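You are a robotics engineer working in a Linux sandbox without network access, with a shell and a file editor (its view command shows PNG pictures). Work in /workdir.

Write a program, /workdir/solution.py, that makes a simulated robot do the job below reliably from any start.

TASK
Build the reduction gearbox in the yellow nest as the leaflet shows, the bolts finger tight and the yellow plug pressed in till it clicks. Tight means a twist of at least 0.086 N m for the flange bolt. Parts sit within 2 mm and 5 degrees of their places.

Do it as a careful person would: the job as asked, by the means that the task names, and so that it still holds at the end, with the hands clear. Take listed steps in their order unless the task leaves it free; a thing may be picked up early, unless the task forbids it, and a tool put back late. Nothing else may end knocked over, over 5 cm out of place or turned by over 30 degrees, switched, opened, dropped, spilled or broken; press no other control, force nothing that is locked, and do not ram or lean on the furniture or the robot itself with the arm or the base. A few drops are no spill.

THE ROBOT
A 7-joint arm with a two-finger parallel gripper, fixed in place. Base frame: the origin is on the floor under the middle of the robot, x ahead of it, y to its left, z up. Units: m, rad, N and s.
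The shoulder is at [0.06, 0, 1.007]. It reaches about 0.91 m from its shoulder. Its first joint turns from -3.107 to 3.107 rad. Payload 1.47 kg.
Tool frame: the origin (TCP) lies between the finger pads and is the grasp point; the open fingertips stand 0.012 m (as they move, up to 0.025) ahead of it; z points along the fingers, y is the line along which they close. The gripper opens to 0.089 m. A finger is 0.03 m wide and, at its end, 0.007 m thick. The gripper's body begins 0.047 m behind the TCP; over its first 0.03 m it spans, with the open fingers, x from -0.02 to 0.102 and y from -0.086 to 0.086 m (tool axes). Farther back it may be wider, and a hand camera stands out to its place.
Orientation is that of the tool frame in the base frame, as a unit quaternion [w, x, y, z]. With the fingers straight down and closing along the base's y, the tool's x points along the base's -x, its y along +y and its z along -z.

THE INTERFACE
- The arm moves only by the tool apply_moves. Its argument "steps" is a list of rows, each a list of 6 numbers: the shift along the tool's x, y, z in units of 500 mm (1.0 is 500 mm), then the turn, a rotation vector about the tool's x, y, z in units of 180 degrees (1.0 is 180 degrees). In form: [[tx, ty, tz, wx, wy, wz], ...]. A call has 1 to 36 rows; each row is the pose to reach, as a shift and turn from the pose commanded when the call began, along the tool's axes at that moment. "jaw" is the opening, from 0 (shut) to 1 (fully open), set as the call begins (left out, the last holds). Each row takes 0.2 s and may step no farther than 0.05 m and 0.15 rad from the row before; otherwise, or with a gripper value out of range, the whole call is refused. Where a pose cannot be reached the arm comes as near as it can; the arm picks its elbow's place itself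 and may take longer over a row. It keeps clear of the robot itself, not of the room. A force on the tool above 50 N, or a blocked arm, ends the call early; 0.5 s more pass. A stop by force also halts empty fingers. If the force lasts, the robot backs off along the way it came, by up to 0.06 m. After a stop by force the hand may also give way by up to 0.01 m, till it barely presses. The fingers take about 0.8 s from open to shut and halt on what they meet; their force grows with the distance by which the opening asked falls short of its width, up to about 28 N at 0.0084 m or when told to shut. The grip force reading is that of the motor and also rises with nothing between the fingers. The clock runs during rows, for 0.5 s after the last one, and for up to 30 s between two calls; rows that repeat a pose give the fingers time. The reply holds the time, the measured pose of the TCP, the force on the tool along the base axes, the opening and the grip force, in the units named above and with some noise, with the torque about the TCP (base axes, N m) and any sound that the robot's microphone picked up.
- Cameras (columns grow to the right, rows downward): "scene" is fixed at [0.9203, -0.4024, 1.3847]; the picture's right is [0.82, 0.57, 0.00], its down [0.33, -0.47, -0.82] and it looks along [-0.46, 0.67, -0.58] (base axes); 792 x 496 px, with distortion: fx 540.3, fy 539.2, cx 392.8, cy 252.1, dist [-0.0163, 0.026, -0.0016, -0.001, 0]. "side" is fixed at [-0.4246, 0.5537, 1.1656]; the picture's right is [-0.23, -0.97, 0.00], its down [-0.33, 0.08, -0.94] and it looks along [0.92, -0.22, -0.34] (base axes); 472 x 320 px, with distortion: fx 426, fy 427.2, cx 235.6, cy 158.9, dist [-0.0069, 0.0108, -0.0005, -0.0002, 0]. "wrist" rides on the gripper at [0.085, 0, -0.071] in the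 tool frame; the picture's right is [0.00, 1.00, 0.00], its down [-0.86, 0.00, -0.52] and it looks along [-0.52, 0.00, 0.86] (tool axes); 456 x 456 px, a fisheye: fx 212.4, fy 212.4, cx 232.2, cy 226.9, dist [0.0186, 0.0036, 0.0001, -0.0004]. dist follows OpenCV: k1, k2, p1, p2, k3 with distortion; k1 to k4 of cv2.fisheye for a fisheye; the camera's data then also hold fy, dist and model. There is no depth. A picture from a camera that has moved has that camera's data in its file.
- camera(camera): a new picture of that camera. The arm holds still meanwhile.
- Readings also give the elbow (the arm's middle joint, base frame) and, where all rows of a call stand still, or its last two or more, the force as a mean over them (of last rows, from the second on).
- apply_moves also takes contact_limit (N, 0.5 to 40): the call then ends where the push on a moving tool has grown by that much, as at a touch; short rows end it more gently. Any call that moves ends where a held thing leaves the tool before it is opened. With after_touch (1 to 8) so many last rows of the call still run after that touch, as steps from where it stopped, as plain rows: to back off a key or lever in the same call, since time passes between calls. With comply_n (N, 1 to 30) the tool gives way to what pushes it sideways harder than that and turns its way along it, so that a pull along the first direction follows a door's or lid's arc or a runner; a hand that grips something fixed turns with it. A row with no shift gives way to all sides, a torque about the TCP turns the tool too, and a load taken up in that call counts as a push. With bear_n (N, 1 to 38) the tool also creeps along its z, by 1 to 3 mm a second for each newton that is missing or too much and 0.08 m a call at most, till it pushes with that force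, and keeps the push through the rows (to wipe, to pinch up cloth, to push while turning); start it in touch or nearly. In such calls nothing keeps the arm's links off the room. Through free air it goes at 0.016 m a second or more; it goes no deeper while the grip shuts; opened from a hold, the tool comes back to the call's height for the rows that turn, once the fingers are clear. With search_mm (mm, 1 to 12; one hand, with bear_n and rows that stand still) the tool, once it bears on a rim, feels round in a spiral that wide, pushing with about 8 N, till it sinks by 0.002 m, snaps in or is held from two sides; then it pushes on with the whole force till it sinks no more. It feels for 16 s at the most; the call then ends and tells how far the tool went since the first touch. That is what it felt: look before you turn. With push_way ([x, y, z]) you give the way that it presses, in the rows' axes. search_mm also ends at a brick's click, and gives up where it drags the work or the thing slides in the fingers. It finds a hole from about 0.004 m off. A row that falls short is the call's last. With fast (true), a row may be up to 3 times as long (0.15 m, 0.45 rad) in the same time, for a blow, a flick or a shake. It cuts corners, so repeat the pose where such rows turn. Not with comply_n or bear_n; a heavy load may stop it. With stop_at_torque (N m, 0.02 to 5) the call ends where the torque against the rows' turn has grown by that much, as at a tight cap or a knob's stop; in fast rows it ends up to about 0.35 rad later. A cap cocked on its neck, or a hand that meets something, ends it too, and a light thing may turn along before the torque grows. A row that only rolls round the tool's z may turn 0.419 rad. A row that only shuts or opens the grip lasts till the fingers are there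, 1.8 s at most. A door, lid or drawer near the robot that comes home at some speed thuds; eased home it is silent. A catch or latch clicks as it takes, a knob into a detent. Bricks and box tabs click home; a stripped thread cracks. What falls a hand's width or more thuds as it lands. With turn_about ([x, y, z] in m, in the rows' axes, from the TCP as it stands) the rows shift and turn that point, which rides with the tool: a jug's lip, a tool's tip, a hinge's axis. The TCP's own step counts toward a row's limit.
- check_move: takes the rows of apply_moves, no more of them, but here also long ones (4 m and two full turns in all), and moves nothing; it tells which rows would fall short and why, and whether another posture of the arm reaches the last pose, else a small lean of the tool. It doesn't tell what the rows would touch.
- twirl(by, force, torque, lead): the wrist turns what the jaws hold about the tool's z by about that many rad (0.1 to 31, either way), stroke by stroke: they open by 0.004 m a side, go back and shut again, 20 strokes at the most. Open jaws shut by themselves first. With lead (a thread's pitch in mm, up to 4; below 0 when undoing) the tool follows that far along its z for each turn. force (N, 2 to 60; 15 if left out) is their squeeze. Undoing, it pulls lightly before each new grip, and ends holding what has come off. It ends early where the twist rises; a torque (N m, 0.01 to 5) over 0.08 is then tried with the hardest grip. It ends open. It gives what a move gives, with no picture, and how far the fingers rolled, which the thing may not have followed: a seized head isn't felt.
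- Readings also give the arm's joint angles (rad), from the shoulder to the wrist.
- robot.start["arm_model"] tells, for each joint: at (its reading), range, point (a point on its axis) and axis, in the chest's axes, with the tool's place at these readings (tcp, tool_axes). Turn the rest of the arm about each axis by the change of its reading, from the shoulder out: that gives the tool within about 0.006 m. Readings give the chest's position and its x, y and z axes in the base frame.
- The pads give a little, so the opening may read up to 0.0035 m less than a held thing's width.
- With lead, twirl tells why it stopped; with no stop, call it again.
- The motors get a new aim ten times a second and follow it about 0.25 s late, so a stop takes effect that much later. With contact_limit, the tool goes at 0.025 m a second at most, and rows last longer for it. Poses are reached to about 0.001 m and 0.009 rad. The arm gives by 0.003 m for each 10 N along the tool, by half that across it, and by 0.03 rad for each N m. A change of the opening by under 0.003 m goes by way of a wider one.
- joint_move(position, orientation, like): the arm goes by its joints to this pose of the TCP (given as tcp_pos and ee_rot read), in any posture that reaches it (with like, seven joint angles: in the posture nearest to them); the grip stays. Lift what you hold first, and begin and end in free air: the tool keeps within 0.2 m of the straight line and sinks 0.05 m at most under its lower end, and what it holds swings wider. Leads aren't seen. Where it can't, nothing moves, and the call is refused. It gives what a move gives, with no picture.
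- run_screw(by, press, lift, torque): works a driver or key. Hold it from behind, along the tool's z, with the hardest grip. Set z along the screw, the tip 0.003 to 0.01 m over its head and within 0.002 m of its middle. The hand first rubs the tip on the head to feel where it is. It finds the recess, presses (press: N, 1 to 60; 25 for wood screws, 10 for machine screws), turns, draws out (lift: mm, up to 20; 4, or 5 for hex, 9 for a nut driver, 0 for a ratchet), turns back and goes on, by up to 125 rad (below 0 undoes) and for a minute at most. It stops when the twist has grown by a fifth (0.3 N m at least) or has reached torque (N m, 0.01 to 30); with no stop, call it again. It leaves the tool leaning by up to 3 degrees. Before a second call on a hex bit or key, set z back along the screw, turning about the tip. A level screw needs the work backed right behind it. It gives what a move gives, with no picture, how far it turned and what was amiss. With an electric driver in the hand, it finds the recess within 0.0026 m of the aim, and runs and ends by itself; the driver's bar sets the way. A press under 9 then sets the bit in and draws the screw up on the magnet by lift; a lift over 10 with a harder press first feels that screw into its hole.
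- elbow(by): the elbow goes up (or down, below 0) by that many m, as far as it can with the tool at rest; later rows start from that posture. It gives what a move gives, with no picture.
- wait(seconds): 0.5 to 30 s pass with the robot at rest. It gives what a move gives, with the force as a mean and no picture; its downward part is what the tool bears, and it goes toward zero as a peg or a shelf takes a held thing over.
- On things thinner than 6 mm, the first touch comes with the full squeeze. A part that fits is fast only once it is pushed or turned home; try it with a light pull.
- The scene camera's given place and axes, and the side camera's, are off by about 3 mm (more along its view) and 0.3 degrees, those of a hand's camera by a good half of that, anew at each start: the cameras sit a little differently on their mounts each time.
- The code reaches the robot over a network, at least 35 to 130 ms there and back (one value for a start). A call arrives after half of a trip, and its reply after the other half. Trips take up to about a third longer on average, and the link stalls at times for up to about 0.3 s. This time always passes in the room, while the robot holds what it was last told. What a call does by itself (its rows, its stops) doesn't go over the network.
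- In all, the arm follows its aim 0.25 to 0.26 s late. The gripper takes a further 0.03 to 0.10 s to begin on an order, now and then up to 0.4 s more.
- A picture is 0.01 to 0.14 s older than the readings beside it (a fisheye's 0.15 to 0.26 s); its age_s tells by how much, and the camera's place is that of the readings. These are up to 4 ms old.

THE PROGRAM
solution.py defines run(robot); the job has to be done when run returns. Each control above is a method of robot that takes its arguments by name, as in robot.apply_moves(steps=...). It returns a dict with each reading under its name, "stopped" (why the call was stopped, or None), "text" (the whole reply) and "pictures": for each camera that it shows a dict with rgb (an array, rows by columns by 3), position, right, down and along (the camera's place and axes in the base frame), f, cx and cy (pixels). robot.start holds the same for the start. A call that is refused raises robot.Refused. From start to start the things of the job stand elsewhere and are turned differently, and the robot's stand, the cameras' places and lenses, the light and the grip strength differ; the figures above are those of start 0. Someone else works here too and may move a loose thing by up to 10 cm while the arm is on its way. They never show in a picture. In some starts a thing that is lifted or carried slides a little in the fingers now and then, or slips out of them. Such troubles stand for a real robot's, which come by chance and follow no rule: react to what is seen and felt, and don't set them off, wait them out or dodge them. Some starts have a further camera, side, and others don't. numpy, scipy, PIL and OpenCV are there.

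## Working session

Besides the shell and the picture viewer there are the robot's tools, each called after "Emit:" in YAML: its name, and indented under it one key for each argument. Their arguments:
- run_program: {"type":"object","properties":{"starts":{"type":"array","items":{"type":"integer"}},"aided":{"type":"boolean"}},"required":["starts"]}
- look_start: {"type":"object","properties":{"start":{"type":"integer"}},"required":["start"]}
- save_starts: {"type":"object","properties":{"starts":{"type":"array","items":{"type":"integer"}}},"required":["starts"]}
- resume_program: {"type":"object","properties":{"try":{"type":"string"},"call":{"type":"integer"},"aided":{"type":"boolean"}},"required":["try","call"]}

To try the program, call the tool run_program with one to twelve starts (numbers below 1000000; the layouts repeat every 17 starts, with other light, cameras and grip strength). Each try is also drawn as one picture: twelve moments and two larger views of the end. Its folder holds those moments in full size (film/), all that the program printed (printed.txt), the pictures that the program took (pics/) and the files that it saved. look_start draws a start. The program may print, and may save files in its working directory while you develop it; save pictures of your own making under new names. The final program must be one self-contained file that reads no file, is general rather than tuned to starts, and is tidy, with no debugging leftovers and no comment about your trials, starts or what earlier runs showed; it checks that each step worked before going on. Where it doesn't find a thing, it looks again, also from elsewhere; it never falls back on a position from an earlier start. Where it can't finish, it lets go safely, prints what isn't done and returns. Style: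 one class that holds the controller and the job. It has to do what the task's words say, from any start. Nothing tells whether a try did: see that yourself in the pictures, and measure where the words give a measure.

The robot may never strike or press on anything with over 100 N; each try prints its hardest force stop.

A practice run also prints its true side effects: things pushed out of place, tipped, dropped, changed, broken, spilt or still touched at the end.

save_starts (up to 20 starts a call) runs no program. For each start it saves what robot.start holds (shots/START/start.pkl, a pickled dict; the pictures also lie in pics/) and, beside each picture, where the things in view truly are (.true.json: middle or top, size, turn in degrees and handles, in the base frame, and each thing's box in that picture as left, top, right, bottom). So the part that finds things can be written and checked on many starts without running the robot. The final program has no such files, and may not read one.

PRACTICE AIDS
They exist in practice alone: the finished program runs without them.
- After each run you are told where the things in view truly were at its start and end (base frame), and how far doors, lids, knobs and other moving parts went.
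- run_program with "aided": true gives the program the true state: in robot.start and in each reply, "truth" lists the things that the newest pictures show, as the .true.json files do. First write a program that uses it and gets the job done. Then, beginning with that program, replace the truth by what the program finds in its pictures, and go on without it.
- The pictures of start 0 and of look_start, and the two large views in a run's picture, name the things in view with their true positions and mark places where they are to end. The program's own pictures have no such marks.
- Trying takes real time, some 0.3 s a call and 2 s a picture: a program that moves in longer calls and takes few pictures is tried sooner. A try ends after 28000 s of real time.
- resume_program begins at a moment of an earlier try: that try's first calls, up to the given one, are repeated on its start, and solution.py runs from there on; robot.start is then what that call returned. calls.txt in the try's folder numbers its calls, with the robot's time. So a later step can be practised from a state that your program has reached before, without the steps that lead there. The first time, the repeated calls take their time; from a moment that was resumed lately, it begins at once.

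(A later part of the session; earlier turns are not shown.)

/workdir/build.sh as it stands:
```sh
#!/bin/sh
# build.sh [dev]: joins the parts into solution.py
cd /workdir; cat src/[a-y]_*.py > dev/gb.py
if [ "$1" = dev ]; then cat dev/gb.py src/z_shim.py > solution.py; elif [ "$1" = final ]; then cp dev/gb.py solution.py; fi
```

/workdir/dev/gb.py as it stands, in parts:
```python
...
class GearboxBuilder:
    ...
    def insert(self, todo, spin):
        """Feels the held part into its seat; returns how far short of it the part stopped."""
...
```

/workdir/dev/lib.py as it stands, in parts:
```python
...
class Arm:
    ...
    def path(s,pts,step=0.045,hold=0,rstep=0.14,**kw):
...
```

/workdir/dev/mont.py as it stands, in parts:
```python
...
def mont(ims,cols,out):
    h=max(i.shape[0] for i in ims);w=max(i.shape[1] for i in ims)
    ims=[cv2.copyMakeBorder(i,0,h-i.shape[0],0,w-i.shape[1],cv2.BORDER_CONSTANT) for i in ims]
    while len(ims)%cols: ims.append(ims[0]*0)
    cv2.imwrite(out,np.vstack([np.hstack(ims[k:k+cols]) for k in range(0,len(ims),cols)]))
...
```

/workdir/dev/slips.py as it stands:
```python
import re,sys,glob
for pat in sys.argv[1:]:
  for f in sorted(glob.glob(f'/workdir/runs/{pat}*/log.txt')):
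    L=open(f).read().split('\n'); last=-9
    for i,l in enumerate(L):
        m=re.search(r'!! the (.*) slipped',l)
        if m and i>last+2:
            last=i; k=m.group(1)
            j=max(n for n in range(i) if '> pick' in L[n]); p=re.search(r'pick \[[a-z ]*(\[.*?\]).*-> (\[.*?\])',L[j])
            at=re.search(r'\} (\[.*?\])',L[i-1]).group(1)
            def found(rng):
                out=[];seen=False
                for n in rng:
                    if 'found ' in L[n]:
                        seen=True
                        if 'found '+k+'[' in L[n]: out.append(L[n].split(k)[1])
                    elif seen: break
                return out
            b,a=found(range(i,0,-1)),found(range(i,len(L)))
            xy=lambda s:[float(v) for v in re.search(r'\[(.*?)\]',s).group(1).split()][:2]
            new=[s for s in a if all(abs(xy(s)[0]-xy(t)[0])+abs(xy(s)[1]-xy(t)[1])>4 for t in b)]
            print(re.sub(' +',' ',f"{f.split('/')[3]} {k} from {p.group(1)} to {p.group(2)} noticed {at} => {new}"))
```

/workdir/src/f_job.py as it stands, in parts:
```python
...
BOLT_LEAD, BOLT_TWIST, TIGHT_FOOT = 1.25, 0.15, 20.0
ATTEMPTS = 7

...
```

Emit:
run_program:
  starts: [34,37,41,49,57,63]

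```text
start 34: the program ran to its end; ended at 2388 s after 1112 calls; force stops 0; side effects: none; picture: runs/022_start34/film.png
truly, at the start (base frame, m): lower reducer case middle [0.308, 0.446, 0.743], turned -51.0 degrees; reducer cover middle [0.47, 0.515, 0.757], turned -133.0 degrees; sealed ball bearing middle [0.664, 0.051, 0.736], turned -94.0 degrees; sealed ball bearing middle [0.433, 0.327, 0.736], turned -47.0 degrees; sealed ball bearing middle [0.46, 0.194, 0.736], turned 135.0 degrees; sealed ball bearing middle [0.697, 0.335, 0.736], turned -40.0 degrees; sealed ball bearing middle [0.55, 0.218, 0.736], turned -82.0 degrees; sealed ball bearing middle [0.592, 0.14, 0.736], turned -161.0 degrees; splined input shaft middle [0.529, 0.369, 0.786], turned -107.0 degrees; short layshaft middle [0.731, 0.011, 0.759], turned -51.0 degrees; plain drive shaft middle [0.788, 0.155, 0.784], turned -45.0 degrees; reducer gear middle [0.232, 0.575, 0.736], turned 27.0 degrees; reducer gear middle [0.349, 0.687, 0.736], turned -135.0 degrees; brass spacer tube middle [0.387, 0.592, 0.739], turned 121.0 degrees; black dowel middle [0.67, 0.366, 0.741], turned -121.0 degrees; black dowel middle [0.798, 0.223, 0.741], turned -2.0 degrees
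truly, at the end (base frame, m): lower reducer case middle [0.552, 0.368, 0.755], turned -45.0 degrees; reducer cover middle [0.552, 0.368, 0.795], turned -45.0 degrees; sealed ball bearing middle [0.525, 0.392, 0.762], turned -143.0 degrees; sealed ball bearing middle [0.525, 0.393, 0.808], turned -95.0 degrees; sealed ball bearing middle [0.577, 0.339, 0.807], turned 106.0 degrees; sealed ball bearing middle [0.551, 0.366, 0.807], turned -74.0 degrees; sealed ball bearing middle [0.577, 0.339, 0.762], turned -157.0 degrees; sealed ball bearing middle [0.551, 0.366, 0.762], turned 152.0 degrees; splined input shaft middle [0.525, 0.392, 0.8], turned -162.0 degrees; short layshaft middle [0.551, 0.366, 0.785], turned -69.0 degrees; plain drive shaft middle [0.577, 0.339, 0.8], turned -14.0 degrees; reducer gear middle [0.578, 0.339, 0.777], turned -5.0 degrees; reducer gear middle [0.551, 0.366, 0.793], turned -90.0 degrees; brass spacer tube middle [0.577, 0.339, 0.792], turned 106.0 degrees; black dowel middle [0.592, 0.381, 0.767], turned -115.0 degrees; black dowel middle [0.504, 0.362, 0.767], turned -41.0 degrees
Setback: the gear could not be gripped.
Setback: the layshaft slipped out of the fingers.
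Setback: the layshaft could not be gripped.
Setback: the layshaft did not stay where it was put.
Setback: the layshaft is not to be seen, or there is no way to take it.
Setback: the layshaft does not go into its place.
Setback: the bearing slipped out of the fingers.
Setback: an upper bearing is not to be seen, or there is no way to take it.
Setback: the bearing or a part near it is not where it was.
The gearbox is built, with its bolts tight and its plug in.

start 37: the program ran to its end; ended at 1239 s after 519 calls; force stops 0; side effects: none; picture: runs/022_start37/film.png
truly, at the start (base frame, m): lower reducer case middle [0.159, 0.568, 0.743], turned -49.0 degrees; reducer cover middle [0.27, 0.719, 0.757], turned -48.0 degrees; sealed ball bearing middle [0.368, 0.368, 0.736], turned 138.0 degrees; sealed ball bearing middle [0.68, 0.389, 0.736], turned 133.0 degrees; sealed ball bearing middle [0.225, 0.461, 0.736], turned -95.0 degrees; sealed ball bearing middle [0.405, 0.299, 0.736], turned -30.0 degrees; sealed ball bearing middle [0.491, 0.226, 0.736], turned -114.0 degrees; sealed ball bearing middle [0.569, 0.199, 0.736], turned -9.0 degrees; splined input shaft middle [0.267, 0.603, 0.774], turned -172.0 degrees; short layshaft middle [0.73, 0.308, 0.759], turned 23.0 degrees; plain drive shaft middle [0.646, 0.297, 0.784], turned -45.0 degrees; reducer gear middle [0.13, 0.767, 0.736], turned -59.0 degrees; reducer gear middle [0.028, 0.665, 0.736], turned -141.0 degrees; brass spacer tube middle [0.305, 0.417, 0.739], turned 52.0 degrees; black dowel middle [0.468, 0.593, 0.741], turned -123.0 degrees; black dowel middle [0.456, 0.497, 0.753], turned 80.0 degrees
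truly, at the end (base frame, m): lower reducer case middle [0.41, 0.51, 0.755], turned -45.0 degrees; reducer cover middle [0.411, 0.51, 0.795], turned -45.0 degrees; sealed ball bearing middle [0.383, 0.534, 0.762], turned -139.0 degrees; sealed ball bearing middle [0.383, 0.535, 0.808], turned -143.0 degrees; sealed ball bearing middle [0.41, 0.508, 0.762], turned -31.0 degrees; sealed ball bearing middle [0.436, 0.481, 0.762], turned 65.0 degrees; sealed ball bearing middle [0.436, 0.482, 0.807], turned -52.0 degrees; sealed ball bearing middle [0.41, 0.508, 0.807], turned 83.0 degrees; splined input shaft middle [0.383, 0.535, 0.8], turned -136.0 degrees; short layshaft middle [0.41, 0.508, 0.785], turned -42.0 degrees; plain drive shaft middle [0.436, 0.482, 0.8], turned -21.0 degrees; reducer gear middle [0.41, 0.508, 0.793], turned -24.0 degrees; reducer gear middle [0.436, 0.482, 0.777], turned 178.0 degrees; brass spacer tube middle [0.436, 0.482, 0.792], turned 42.0 degrees; black dowel middle [0.363, 0.504, 0.767], turned -18.0 degrees; black dowel middle [0.451, 0.523, 0.767], turned 125.0 degrees
Setback: the case slipped out of the fingers.
The gearbox is built, with its bolts tight and its plug in.

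start 41: the program ran to its end; ended at 1566 s after 928 calls; force stops 0; side effects: rg bolt on the floor; picture: runs/022_start41/film.png
truly, at the start (base frame, m): lower reducer case middle [0.178, 0.499, 0.743], turned -41.0 degrees; reducer cover middle [0.329, 0.578, 0.757], turned -34.0 degrees; sealed ball bearing middle [0.51, 0.479, 0.736], turned 167.0 degrees; sealed ball bearing middle [0.562, 0.431, 0.736], turned -14.0 degrees; sealed ball bearing middle [0.553, 0.043, 0.736], turned 148.0 degrees; sealed ball bearing middle [0.692, 0.271, 0.736], turned -70.0 degrees; sealed ball bearing middle [0.806, 0.308, 0.736], turned -103.0 degrees; sealed ball bearing middle [0.66, 0.063, 0.736], turned -17.0 degrees; splined input shaft middle [0.571, 0.102, 0.774], turned -98.0 degrees; short layshaft middle [0.397, 0.277, 0.759], turned -88.0 degrees; plain drive shaft middle [0.682, 0.191, 0.784], turned -45.0 degrees; reducer gear middle [0.111, 0.631, 0.736], turned -19.0 degrees; reducer gear middle [0.051, 0.562, 0.736], turned -104.0 degrees; brass spacer tube middle [0.199, 0.695, 0.739], turned 99.0 degrees; black dowel middle [0.416, 0.358, 0.753], turned 150.0 degrees; black dowel middle [0.627, 0.355, 0.741], turned 120.0 degrees
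truly, at the end (base frame, m): lower reducer case middle [0.444, 0.403, 0.755], turned -46.0 degrees; reducer cover middle [0.444, 0.404, 0.795], turned -46.0 degrees; sealed ball bearing middle [0.47, 0.375, 0.807], turned 62.0 degrees; sealed ball bearing middle [0.47, 0.375, 0.762], turned -14.0 degrees; sealed ball bearing middle [0.444, 0.402, 0.762], turned -113.0 degrees; sealed ball bearing middle [0.444, 0.401, 0.807], turned 34.0 degrees; sealed ball bearing middle [0.418, 0.428, 0.808], turned -49.0 degrees; sealed ball bearing middle [0.417, 0.429, 0.762], turned 98.0 degrees; splined input shaft middle [0.417, 0.429, 0.8], turned -3.0 degrees; short layshaft middle [0.444, 0.401, 0.785], turned -4.0 degrees; plain drive shaft middle [0.47, 0.375, 0.8], turned -17.0 degrees; reducer gear middle [0.47, 0.375, 0.777], turned -56.0 degrees; reducer gear middle [0.444, 0.401, 0.793], turned -51.0 degrees; brass spacer tube middle [0.471, 0.375, 0.792], turned 64.0 degrees; black dowel middle [0.485, 0.417, 0.767], turned 145.0 degrees; black dowel middle [0.397, 0.398, 0.767], turned 159.0 degrees
Setback: the bearing could not be gripped.
Setback: the drive shaft slipped out of the fingers.
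Setback: the gear slipped out of the fingers.
Setback: the bolt slipped out of the fingers.
Setback: a bolt is not to be seen, or there is no way to take it.
Setback: a bolt is not to be seen, or there is no way to take it.
Setback: a bolt is not to be seen, or there is no way to take it.
Setback: a bolt is not to be seen, or there is no way to take it.
Setback: a bolt is not to be seen, or there is no way to take it.
Setback: a bolt is not to be seen, or there is no way to take it.
Setback: a bolt is not to be seen, or there is no way to take it.
Giving up, because a bolt is not to be seen, or there is no way to take it. Not done: fit a bolt, tighten a bolt, tighten a bolt, tighten a bolt, fit the plug.

start 49: the program ran to its end; ended at 1301 s after 527 calls; force stops 0; side effects: none; picture: runs/022_start49/film.png
truly, at the start (base frame, m): lower reducer case middle [0.094, 0.483, 0.743], turned 137.0 degrees; reducer cover middle [0.225, 0.782, 0.757], turned -61.0 degrees; sealed ball bearing middle [0.2, 0.525, 0.736], turned -30.0 degrees; sealed ball bearing middle [0.378, 0.159, 0.736], turned 59.0 degrees; sealed ball bearing middle [0.365, 0.29, 0.736], turned 111.0 degrees; sealed ball bearing middle [0.263, 0.272, 0.736], turned -177.0 degrees; sealed ball bearing middle [0.516, 0.316, 0.736], turned -11.0 degrees; sealed ball bearing middle [0.546, 0.04, 0.736], turned -113.0 degrees; splined input shaft middle [0.583, 0.057, 0.742], turned 50.0 degrees; short layshaft middle [0.279, 0.395, 0.771], turned -126.0 degrees; plain drive shaft middle [0.54, 0.191, 0.784], turned -45.0 degrees; reducer gear middle [0.106, 0.693, 0.736], turned -165.0 degrees; reducer gear middle [-0.007, 0.667, 0.736], turned -78.0 degrees; brass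 spacer tube middle [0.3, 0.218, 0.739], turned 70.0 degrees; black dowel middle [0.496, 0.082, 0.741], turned 114.0 degrees; black dowel middle [0.337, 0.51, 0.736], turned 145.0 degrees
truly, at the end (base frame, m): lower reducer case middle [0.304, 0.403, 0.755], turned -46.0 degrees; reducer cover middle [0.304, 0.403, 0.795], turned -45.0 degrees; sealed ball bearing middle [0.303, 0.401, 0.762], turned 170.0 degrees; sealed ball bearing middle [0.303, 0.401, 0.807], turned -83.0 degrees; sealed ball bearing middle [0.329, 0.375, 0.762], turned 112.0 degrees; sealed ball bearing middle [0.329, 0.375, 0.807], turned -23.0 degrees; splined input shaft middle [0.277, 0.428, 0.8], turned 53.0 degrees; short layshaft middle [0.303, 0.402, 0.785], turned -57.0 degrees; plain drive shaft middle [0.329, 0.375, 0.8], turned -10.0 degrees; reducer gear middle [0.303, 0.402, 0.793], turned -130.0 degrees; reducer gear middle [0.329, 0.375, 0.777], turned -119.0 degrees; brass spacer tube middle [0.329, 0.375, 0.792], turned 84.0 degrees; black dowel middle [0.344, 0.416, 0.767], turned 148.0 degrees; black dowel middle [0.256, 0.397, 0.767], turned -146.0 degrees; flange bolt middle [0.329, 0.332, 0.797], turned 50.0 degrees; flange bolt middle [0.254, 0.451, 0.797], turned -48.0 degrees
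The gearbox is built, with its bolts tight and its plug in.

start 57: the program ran to its end; ended at 1404 s after 598 calls; force stops 0; side effects: none; picture: runs/022_start57/film.png
truly, at the start (base frame, m): lower reducer case middle [0.091, 0.415, 0.743], turned -58.0 degrees; reducer cover middle [0.173, 0.525, 0.757], turned -48.0 degrees; sealed ball bearing middle [0.253, 0.254, 0.736], turned 57.0 degrees; sealed ball bearing middle [0.539, -0.043, 0.736], turned -99.0 degrees; sealed ball bearing middle [0.482, 0.063, 0.736], turned 160.0 degrees; sealed ball bearing middle [0.533, 0.313, 0.736], turned 43.0 degrees; sealed ball bearing middle [0.447, 0.023, 0.736], turned -78.0 degrees; sealed ball bearing middle [0.699, 0.043, 0.736], turned 102.0 degrees; splined input shaft middle [0.546, 0.024, 0.774], turned 7.0 degrees; short layshaft middle [0.471, 0.318, 0.771], turned -43.0 degrees; plain drive shaft middle [0.611, 0.12, 0.784], turned -45.0 degrees; reducer gear middle [-0.005, 0.541, 0.736], turned -26.0 degrees; reducer gear middle [0.067, 0.613, 0.736], turned 117.0 degrees; brass spacer tube middle [0.351, 0.158, 0.739], turned -114.0 degrees; black dowel middle [0.388, 0.179, 0.741], turned 147.0 degrees; black dowel middle [0.459, 0.104, 0.741], turned 133.0 degrees
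truly, at the end (base frame, m): lower reducer case middle [0.374, 0.333, 0.755], turned -45.0 degrees; reducer cover middle [0.375, 0.334, 0.795], turned -45.0 degrees; sealed ball bearing middle [0.4, 0.305, 0.762], turned -44.0 degrees; sealed ball bearing middle [0.4, 0.305, 0.807], turned -97.0 degrees; sealed ball bearing middle [0.374, 0.332, 0.807], turned -79.0 degrees; sealed ball bearing middle [0.347, 0.358, 0.808], turned 9.0 degrees; sealed ball bearing middle [0.374, 0.331, 0.762], turned 55.0 degrees; sealed ball bearing middle [0.347, 0.358, 0.762], turned -127.0 degrees; splined input shaft middle [0.347, 0.358, 0.8], turned 107.0 degrees; short layshaft middle [0.374, 0.331, 0.785], turned 63.0 degrees; plain drive shaft middle [0.4, 0.305, 0.8], turned -15.0 degrees; reducer gear middle [0.401, 0.305, 0.777], turned -80.0 degrees; reducer gear middle [0.374, 0.331, 0.793], turned -172.0 degrees; brass spacer tube middle [0.401, 0.305, 0.792], turned -103.0 degrees; black dowel middle [0.327, 0.327, 0.767], turned -177.0 degrees; black dowel middle [0.415, 0.347, 0.767], turned 165.0 degrees
Setback: the gear could not be gripped.
Setback: the bolt slipped out of the fingers.
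The gearbox is built, with its bolts tight and its plug in.

start 63: the program ran to its end; ended at 1160 s after 462 calls; force stops 0; side effects: none; picture: runs/022_start63/film.png
truly, at the start (base frame, m): lower reducer case middle [0.09, 0.449, 0.743], turned -54.0 degrees; reducer cover middle [0.245, 0.708, 0.757], turned 60.0 degrees; sealed ball bearing middle [0.202, 0.256, 0.736], turned 120.0 degrees; sealed ball bearing middle [0.259, 0.294, 0.736], turned -12.0 degrees; sealed ball bearing middle [0.476, -0.002, 0.736], turned 103.0 degrees; sealed ball bearing middle [0.485, 0.355, 0.736], turned -112.0 degrees; sealed ball bearing middle [0.586, 0.017, 0.736], turned 12.0 degrees; sealed ball bearing middle [0.499, 0.075, 0.736], turned 100.0 degrees; splined input shaft middle [0.166, 0.324, 0.774], turned 119.0 degrees; short layshaft middle [0.298, 0.25, 0.742], turned 68.0 degrees; plain drive shaft middle [0.576, 0.156, 0.784], turned -45.0 degrees; reducer gear middle [-0.055, 0.526, 0.736], turned -103.0 degrees; reducer gear middle [0.157, 0.592, 0.736], turned -4.0 degrees; brass spacer tube middle [0.297, 0.219, 0.739], turned -142.0 degrees; black dowel middle [0.414, 0.447, 0.741], turned 34.0 degrees; black dowel middle [0.313, 0.12, 0.741], turned -78.0 degrees
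truly, at the end (base frame, m): lower reducer case middle [0.34, 0.368, 0.755], turned -45.0 degrees; reducer cover middle [0.34, 0.369, 0.795], turned -45.0 degrees; sealed ball bearing middle [0.365, 0.34, 0.807], turned 149.0 degrees; sealed ball bearing middle [0.339, 0.367, 0.807], turned 62.0 degrees; sealed ball bearing middle [0.312, 0.393, 0.762], turned -124.0 degrees; sealed ball bearing middle [0.312, 0.393, 0.808], turned 7.0 degrees; sealed ball bearing middle [0.365, 0.34, 0.762], turned 147.0 degrees; sealed ball bearing middle [0.339, 0.366, 0.762], turned -135.0 degrees; splined input shaft middle [0.312, 0.393, 0.8], turned 154.0 degrees; short layshaft middle [0.339, 0.367, 0.785], turned 133.0 degrees; plain drive shaft middle [0.365, 0.34, 0.8], turned -11.0 degrees; reducer gear middle [0.339, 0.367, 0.793], turned -89.0 degrees; reducer gear middle [0.365, 0.34, 0.777], turned -34.0 degrees; brass spacer tube middle [0.365, 0.34, 0.792], turned -168.0 degrees; black dowel middle [0.292, 0.362, 0.767], turned 142.0 degrees; black dowel middle [0.38, 0.382, 0.767], turned -60.0 degrees
The gearbox is built, with its bolts tight and its plug in.
```

View /workdir/runs/022_start41/film.png

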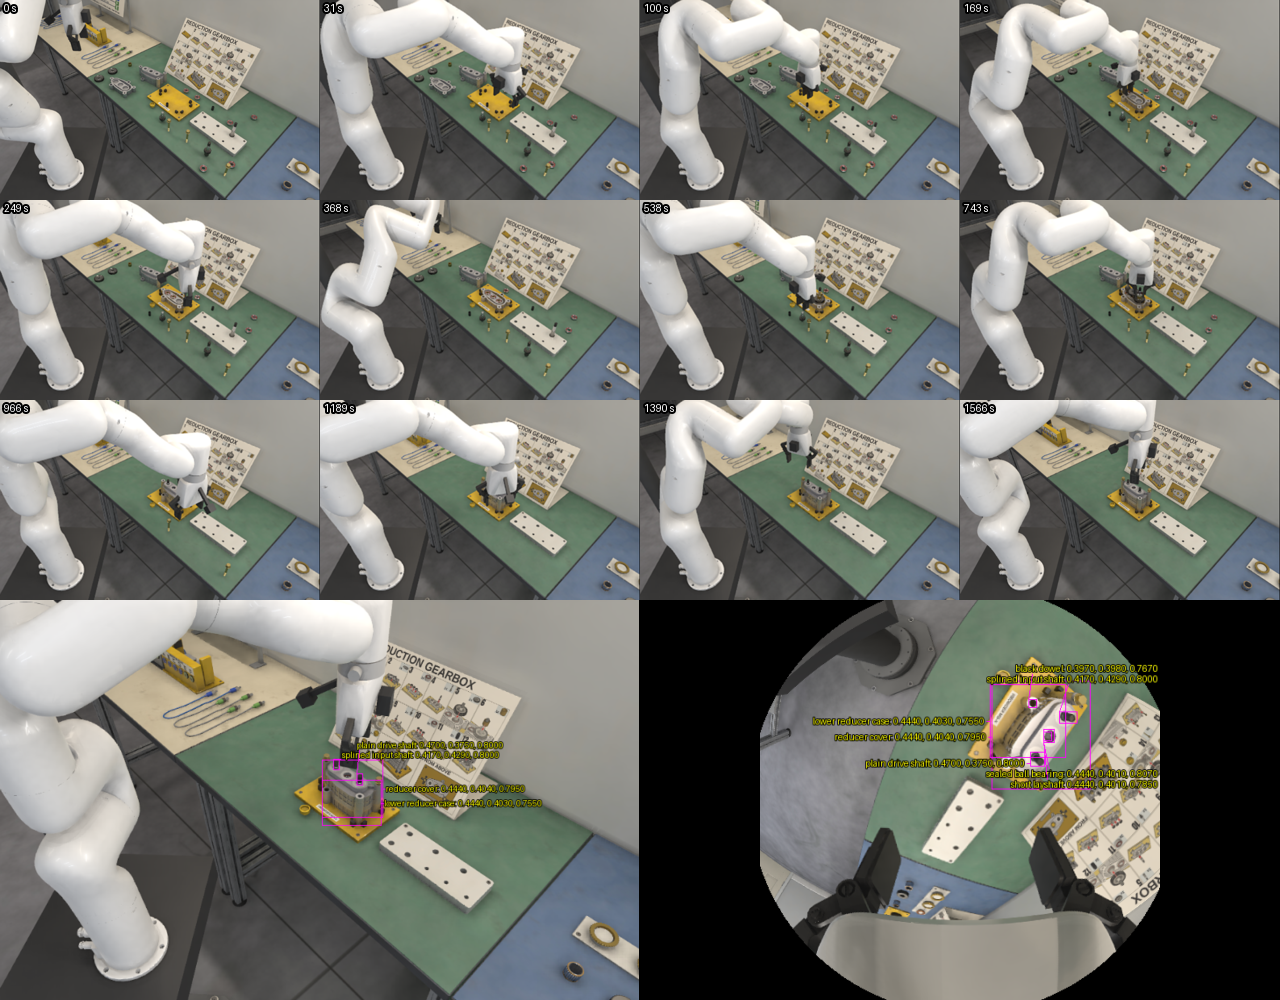

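```bash
cd /workdir && cp solution.py dev/gb_v022.py; ls runs/022_start41; head -c 900 runs/022_start41/calls.txt; echo; grep -n -i "left the tool\|thud" runs/022_start41/calls.txt | cut -c1-250
```

```text
calls.txt
film
film.png
pics
printed.txt
solution.py
1 0.4 s camera
2 3.7 s apply_moves
3 4.5 s joint_move
4 5.5 s apply_moves
5 5.5 s camera
6 8.4 s apply_moves
7 9.2 s joint_move
8 10.2 s apply_moves
9 10.3 s camera
10 12.9 s apply_moves
11 13.8 s elbow
12 14.9 s joint_move
13 15.9 s apply_moves
14 15.9 s camera
15 18.8 s apply_moves
16 19.6 s joint_move
17 20.6 s apply_moves
18 20.7 s camera
19 25.6 s apply_moves
20 26.6 s joint_move
21 27.5 s apply_moves
22 27.6 s camera
23 30.2 s apply_moves
24 31.2 s joint_move
25 32.1 s apply_moves
26 32.2 s camera
27 34.8 s apply_moves
28 35.9 s joint_move
29 36.8 s apply_moves
30 36.9 s camera
31 39.5 s apply_moves
32 40.5 s joint_move
33 41.4 s apply_moves
34 41.5 s camera
35 46.3 s apply_moves
36 47.4 s joint_move
37 48.3 s apply_moves
38 48.4 s camera
39 51.6 s apply_moves
40 52.6 s joint_move
41 53.6 s apply_moves
42 53.6 s camera
43 56.3 s apply_moves
44 57.1 s elbow
45 58.4 s joint_move
46 5
```

```bash
cd /workdir && for r in 018 019 020; do python3 dev/slips.py $r | cut -c1-190; done; cat runs/022_start41/printed.txt | head -5; awk 'NR>560 && NR<680' runs/022_start41/calls.txt | tr '\n' ';' | sed -e 's/apply_moves/m/g; s/joint_move/J/g; s/camera/C/g; s/ s / /g' | cut -c1-1800; ls runs/022_start41/pics | wc -l
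```

```text
019_start5 bearing from [ 395.6 -114.5 0. ] to [-36.8 0.6 58.7] noticed [140.6 -47. 86.1] => ['[248.6 -74.1 0. ] tilt0 c1.22 e0.45 a1540']
019_start5 drive shaft from [316.9 19.1 10. ] to [38.5 0.1 96.8] noticed [188.9 11.8 109.2] => ['[323.4 18.1 33.1] tilt94 c0.77 e0.39 a3351']
019_start6 bearing from [ 381.4 -147.7 0. ] to [37.9 -0.2 98.7] noticed [163.1 -54.8 69.6] => ['[ 305.7 -112.1 0. ] tilt0 c1.26 e0.52 a1548']
020_start10 bearing from [391.9 -89.4 0. ] to [ 0.2 -0.8 58.7] noticed [ 75.3 -18. 87.8] => ['[105.2 -11.7 26. ] tilt90 c0.49 e0.37 a1278']
020_start10 bearing from [125.1 82.9 0. ] to [ 0.2 -0.8 58.7] noticed [ 1.2 -0.1 87.1] => ['[ 260.2 -129.7 0. ] tilt0 c1.18 e0.49 a1586', '[-163.2 -53.8 14. ] tilt90 c0.74 e0.25 a1264']
020_start10 layshaft from [-309.2 14.4 11.5] to [-236.7 -108.3 30.5] noticed [-249.6 -77.5 52.9] => ['[-266.4 -21.7 11.5] tilt90 c0.90 e0.11 a2728']
020_start10 gear from [-330.4 -67.3 0. ] to [ 0.4 -0.8 82.7] noticed [-87.9 -16.6 88.2] => ['[-254.5 -54.3 0. ] tilt0 c1.00 e0.58 a5761']
020_start12 bearing from [ 358.2 -162.4 0. ] to [-37.6 -0.5 58.7] noticed [ 358.7 -162.2 44. ] => ['[ 368.9 -170.2 0. ] tilt0 c1.07 e0.40 a1300']
020_start4 spacer from [ 84.7 -180.3 0. ] to [37.2 0.4 82.9] noticed [ 39. -8.6 159.8] => ['[ 70.6 -130.3 0. ] tilt0 c0.83 e0.67 a1004']
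Setback: the bearing could not be gripped.
Setback: the drive shaft slipped out of the fingers.
Setback: the gear slipped out of the fingers.
Setback: the bolt slipped out of the fingers.
Setback: a bolt is not to be seen, or there is no way to take it.
561 955.0 J;562 955.9 m;563 956.0 C;564 959.2 m;565 960.2 J;566 961.2 m;567 961.2 C;568 963.9 m;569 964.7 elbow;570 966.0 J;571 967.0 m;572 967.0 C;573 969.6 m;574 970.5 J;575 971.5 m;576 971.5 C;577 987.0 m;578 988.1 J;579 989.1 m;580 989.1 C;581 990.5 m;582 993.9 m;583 995.0 m;584 999.2 m;585 1000.5 elbow;586 1001.5 J;587 1002.8 m;588 1006.1 m;589 1007.5 m;590 1008.8 m;591 1010.4 m;592 1011.4 m;593 1011.4 C;594 1017.2 m;595 1018.3 elbow;596 1019.2 J;597 1020.2 m;598 1020.2 C;599 1021.2 m;600 1024.6 m;601 1025.8 m;602 1029.4 m;603 1030.4 J;604 1031.8 m;605 1035.1 m;606 1036.4 m;607 1037.8 m;608 1039.4 m;609 1040.4 m;610 1040.5 C;611 1041.8 m;612 1046.9 m;613 1047.9 elbow;614 1049.0 J;615 1050.0 m;616 1050.0 C;617 1053.0 m;618 1053.8 J;619 1054.8 m;620 1054.8 C;621 1057.5 m;622 1058.6 J;623 1059.5 m;624 1059.6 C;625 1062.4 m;626 1063.3 J;627 1064.3 m;628 1064.3 C;629 1069.2 m;630 1070.4 J;631 1071.3 m;632 1071.4 C;633 1074.0 m;634 1074.9 J;635 1075.9 m;636 1075.9 C;637 1078.5 m;638 1079.5 J;639 1080.5 m;640 1080.5 C;641 1083.2 m;642 1084.1 J;643 1085.1 m;644 1085.1 C;645 1089.8 m;646 1090.8 J;647 1091.8 m;648 1091.8 C;649 1094.9 m;650 1095.9 J;651 1096.8 m;652 1096.9 C;653 1099.5 m;654 1100.4 elbow;655 1101.7 J;656 1102.6 m;657 1102.7 C;658 1105.5 m;659 1106.4 J;660 1107.3 m;661 1107.4 C;662 1122.9 m;663 1128.9 m;664 1132.4 m;665 1133.6 elbow;666 1134.8 J;667 1135.7 m;668 1135.8 C;669 1138.8 m;670 1140.3 J;671 1141.3 m;672 1141.4 C;673 1144.0 m;674 1145.0 J;675 1146.0 m;676 1146.0 C;677 1148.9 m;678 1149.9 J;679 1150.9 m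;
356
```

```bash
cd /workdir && ls runs/022_start41/film; awk 'NR>505 && NR<530' runs/022_start41/calls.txt | tr '\n' ';' | sed -e 's/apply_moves/m/g; s/joint_move/J/g; s/camera/C/g; s/ s / /g'; echo; ls runs/022_start41/pics | grep png | sed -n 95,112p | tr '\n' ' '
```

```text
00_0s.png
01_31s.png
02_100s.png
03_169s.png
04_249s.png
05_368s.png
06_538s.png
07_743s.png
08_966s.png
09_1189s.png
10_1390s.png
11_1566s.png
506 870.3 m;507 872.0 m;508 875.2 m;509 876.0 J;510 877.4 m;511 881.3 m;512 882.7 m;513 884.5 m;514 886.1 m;515 887.2 m;516 887.2 C;517 893.6 m;518 894.5 elbow;519 895.7 J;520 896.7 m;521 896.7 C;522 897.7 m;523 901.1 m;524 902.3 m;525 905.7 m;526 906.5 m;527 911.1 m;528 912.1 elbow;529 913.2 J;
594_wrist.png 598_wrist.png 602_wrist.png 606_wrist.png 610_wrist.png 614_wrist.png 620_wrist.png 624_wrist.png 628_wrist.png 641_wrist.png 647_wrist.png 659_wrist.png 665_wrist.png 669_wrist.png 673_wrist.png 677_wrist.png 682_wrist.png 686_wrist.png 
```

```bash
cd /workdir && awk '$4=="camera"{n++; if($1>=500 && $1<=560) print n, $1, $2}' runs/022_start41/calls.txt | tr '\n' ';'; echo; ls runs/022_start41/pics | grep png | tr '\n' ' ' | cut -c1000-1500; cat dev/mont.py
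```

```text
85 504 865.9;86 516 887.2;87 521 896.7;88 531 914.2;89 535 919.3;90 539 924.0;91 543 928.8;92 547 935.5;93 551 940.0;94 555 944.6;95 559 948.9;
ist.png 422_wrist.png 428_wrist.png 440_wrist.png 445_wrist.png 459_wrist.png 463_wrist.png 476_wrist.png 480_wrist.png 493_wrist.png 498_wrist.png 511_wrist.png 515_wrist.png 528_wrist.png 532_wrist.png 544_wrist.png 549_wrist.png 562_wrist.png 567_wrist.png 577_wrist.png 582_wrist.png 586_wrist.png 590_wrist.png 594_wrist.png 598_wrist.png 602_wrist.png 606_wrist.png 610_wrist.png 614_wrist.png 620_wrist.png 624_wrist.png 628_wrist.png 641_wrist.png 647_wrist.png 659_wrist.png 665_wrist.png 669
import sys,pickle,cv2,numpy as np
def mont(ims,cols,out):
    h=max(i.shape[0] for i in ims);w=max(i.shape[1] for i in ims)
    ims=[cv2.copyMakeBorder(i,0,h-i.shape[0],0,w-i.shape[1],cv2.BORDER_CONSTANT) for i in ims]
    while len(ims)%cols: ims.append(ims[0]*0)
    cv2.imwrite(out,np.vstack([np.hstack(ims[k:k+cols]) for k in range(0,len(ims),cols)]))
def load(f,cam='wrist'): return pickle.load(open(f,'rb'))['pictures'][cam]
if __name__=='__main__':
    d,cols,sc=sys.argv[1],int(sys.argv[2]),float(sys.argv[3])
    ims=[]
    for n in sys.argv[4:]:
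        im=load(f'{d}/{n}.pkl')['rgb'][...,::-1]
        im=cv2.resize(im,None,fx=sc,fy=sc,interpolation=cv2.INTER_CUBIC)
        cv2.putText(im,n,(3,18),0,0.6,(0,255,255),1); ims.append(im)
    mont(ims,cols,'/workdir/v/m.png')
```

```bash
cd /workdir && python3 - <<'E'
import sys,glob,cv2; sys.path.insert(0,'dev')
from mont import mont
f=sorted(glob.glob('runs/022_start41/pics/*wrist.png'),key=lambda s:int(s.split('/')[-1].split('_')[0]))
n=[int(s.split('/')[-1].split('_')[0]) for s in f]
sel=[s for s,k in zip(f,n) if k in (562,567,577,582,586,590)]
mont([cv2.imread(s) for s in sel],3,'v/m.png')
E
```

```text
(no output)
```

View /workdir/v/m.png

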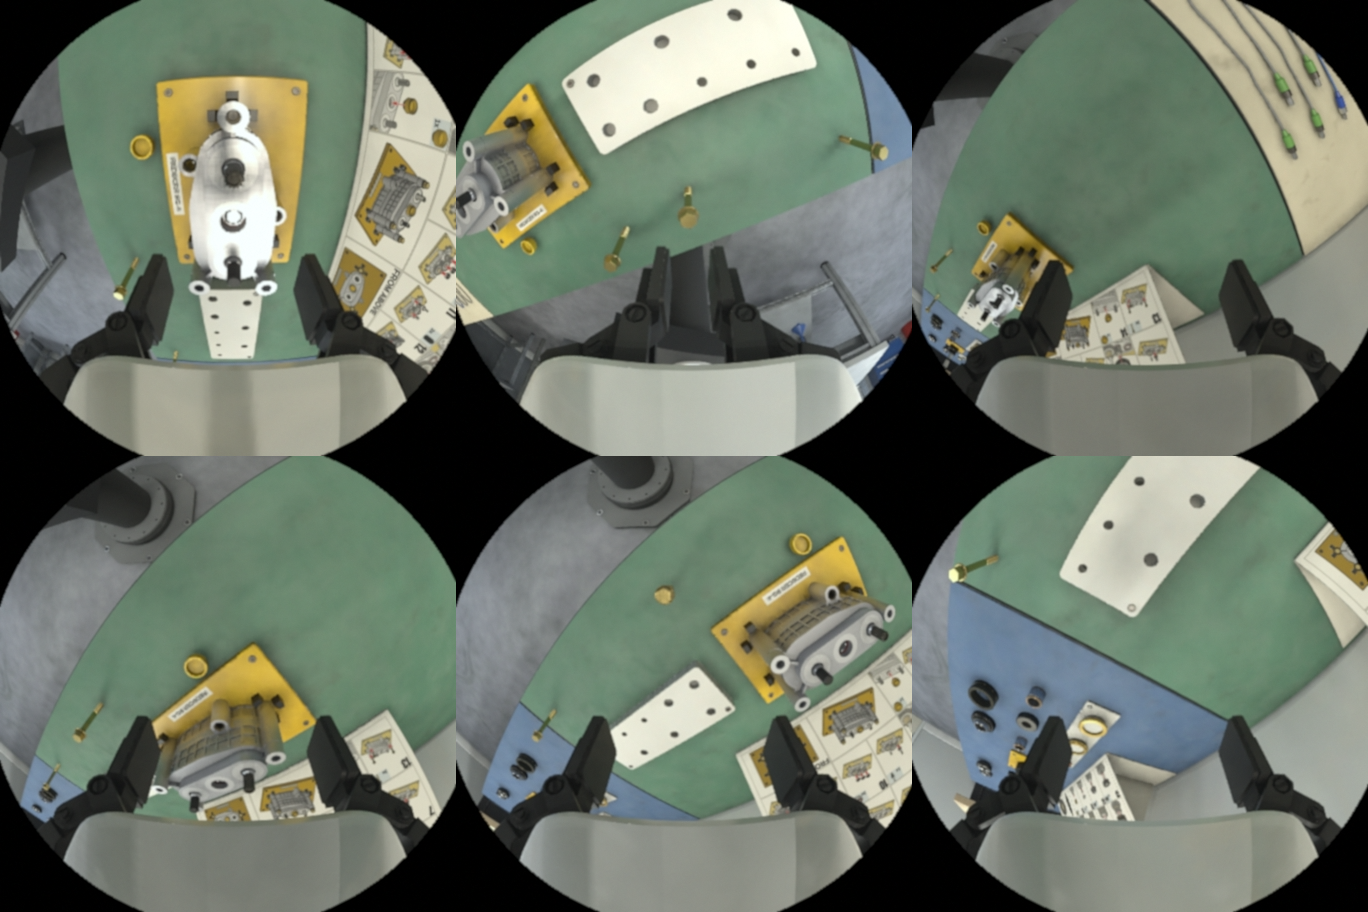

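```bash
cd /workdir && sed -i 's/^ATTEMPTS = 7/ATTEMPTS = 9/' src/f_job.py && ./build.sh dev && ls dev/SKIP_TWIRL && df -h /workdir | tail -1
```

```text
dev/SKIP_TWIRL
/dev/vda        252G  3.1G   79G   4% /
```

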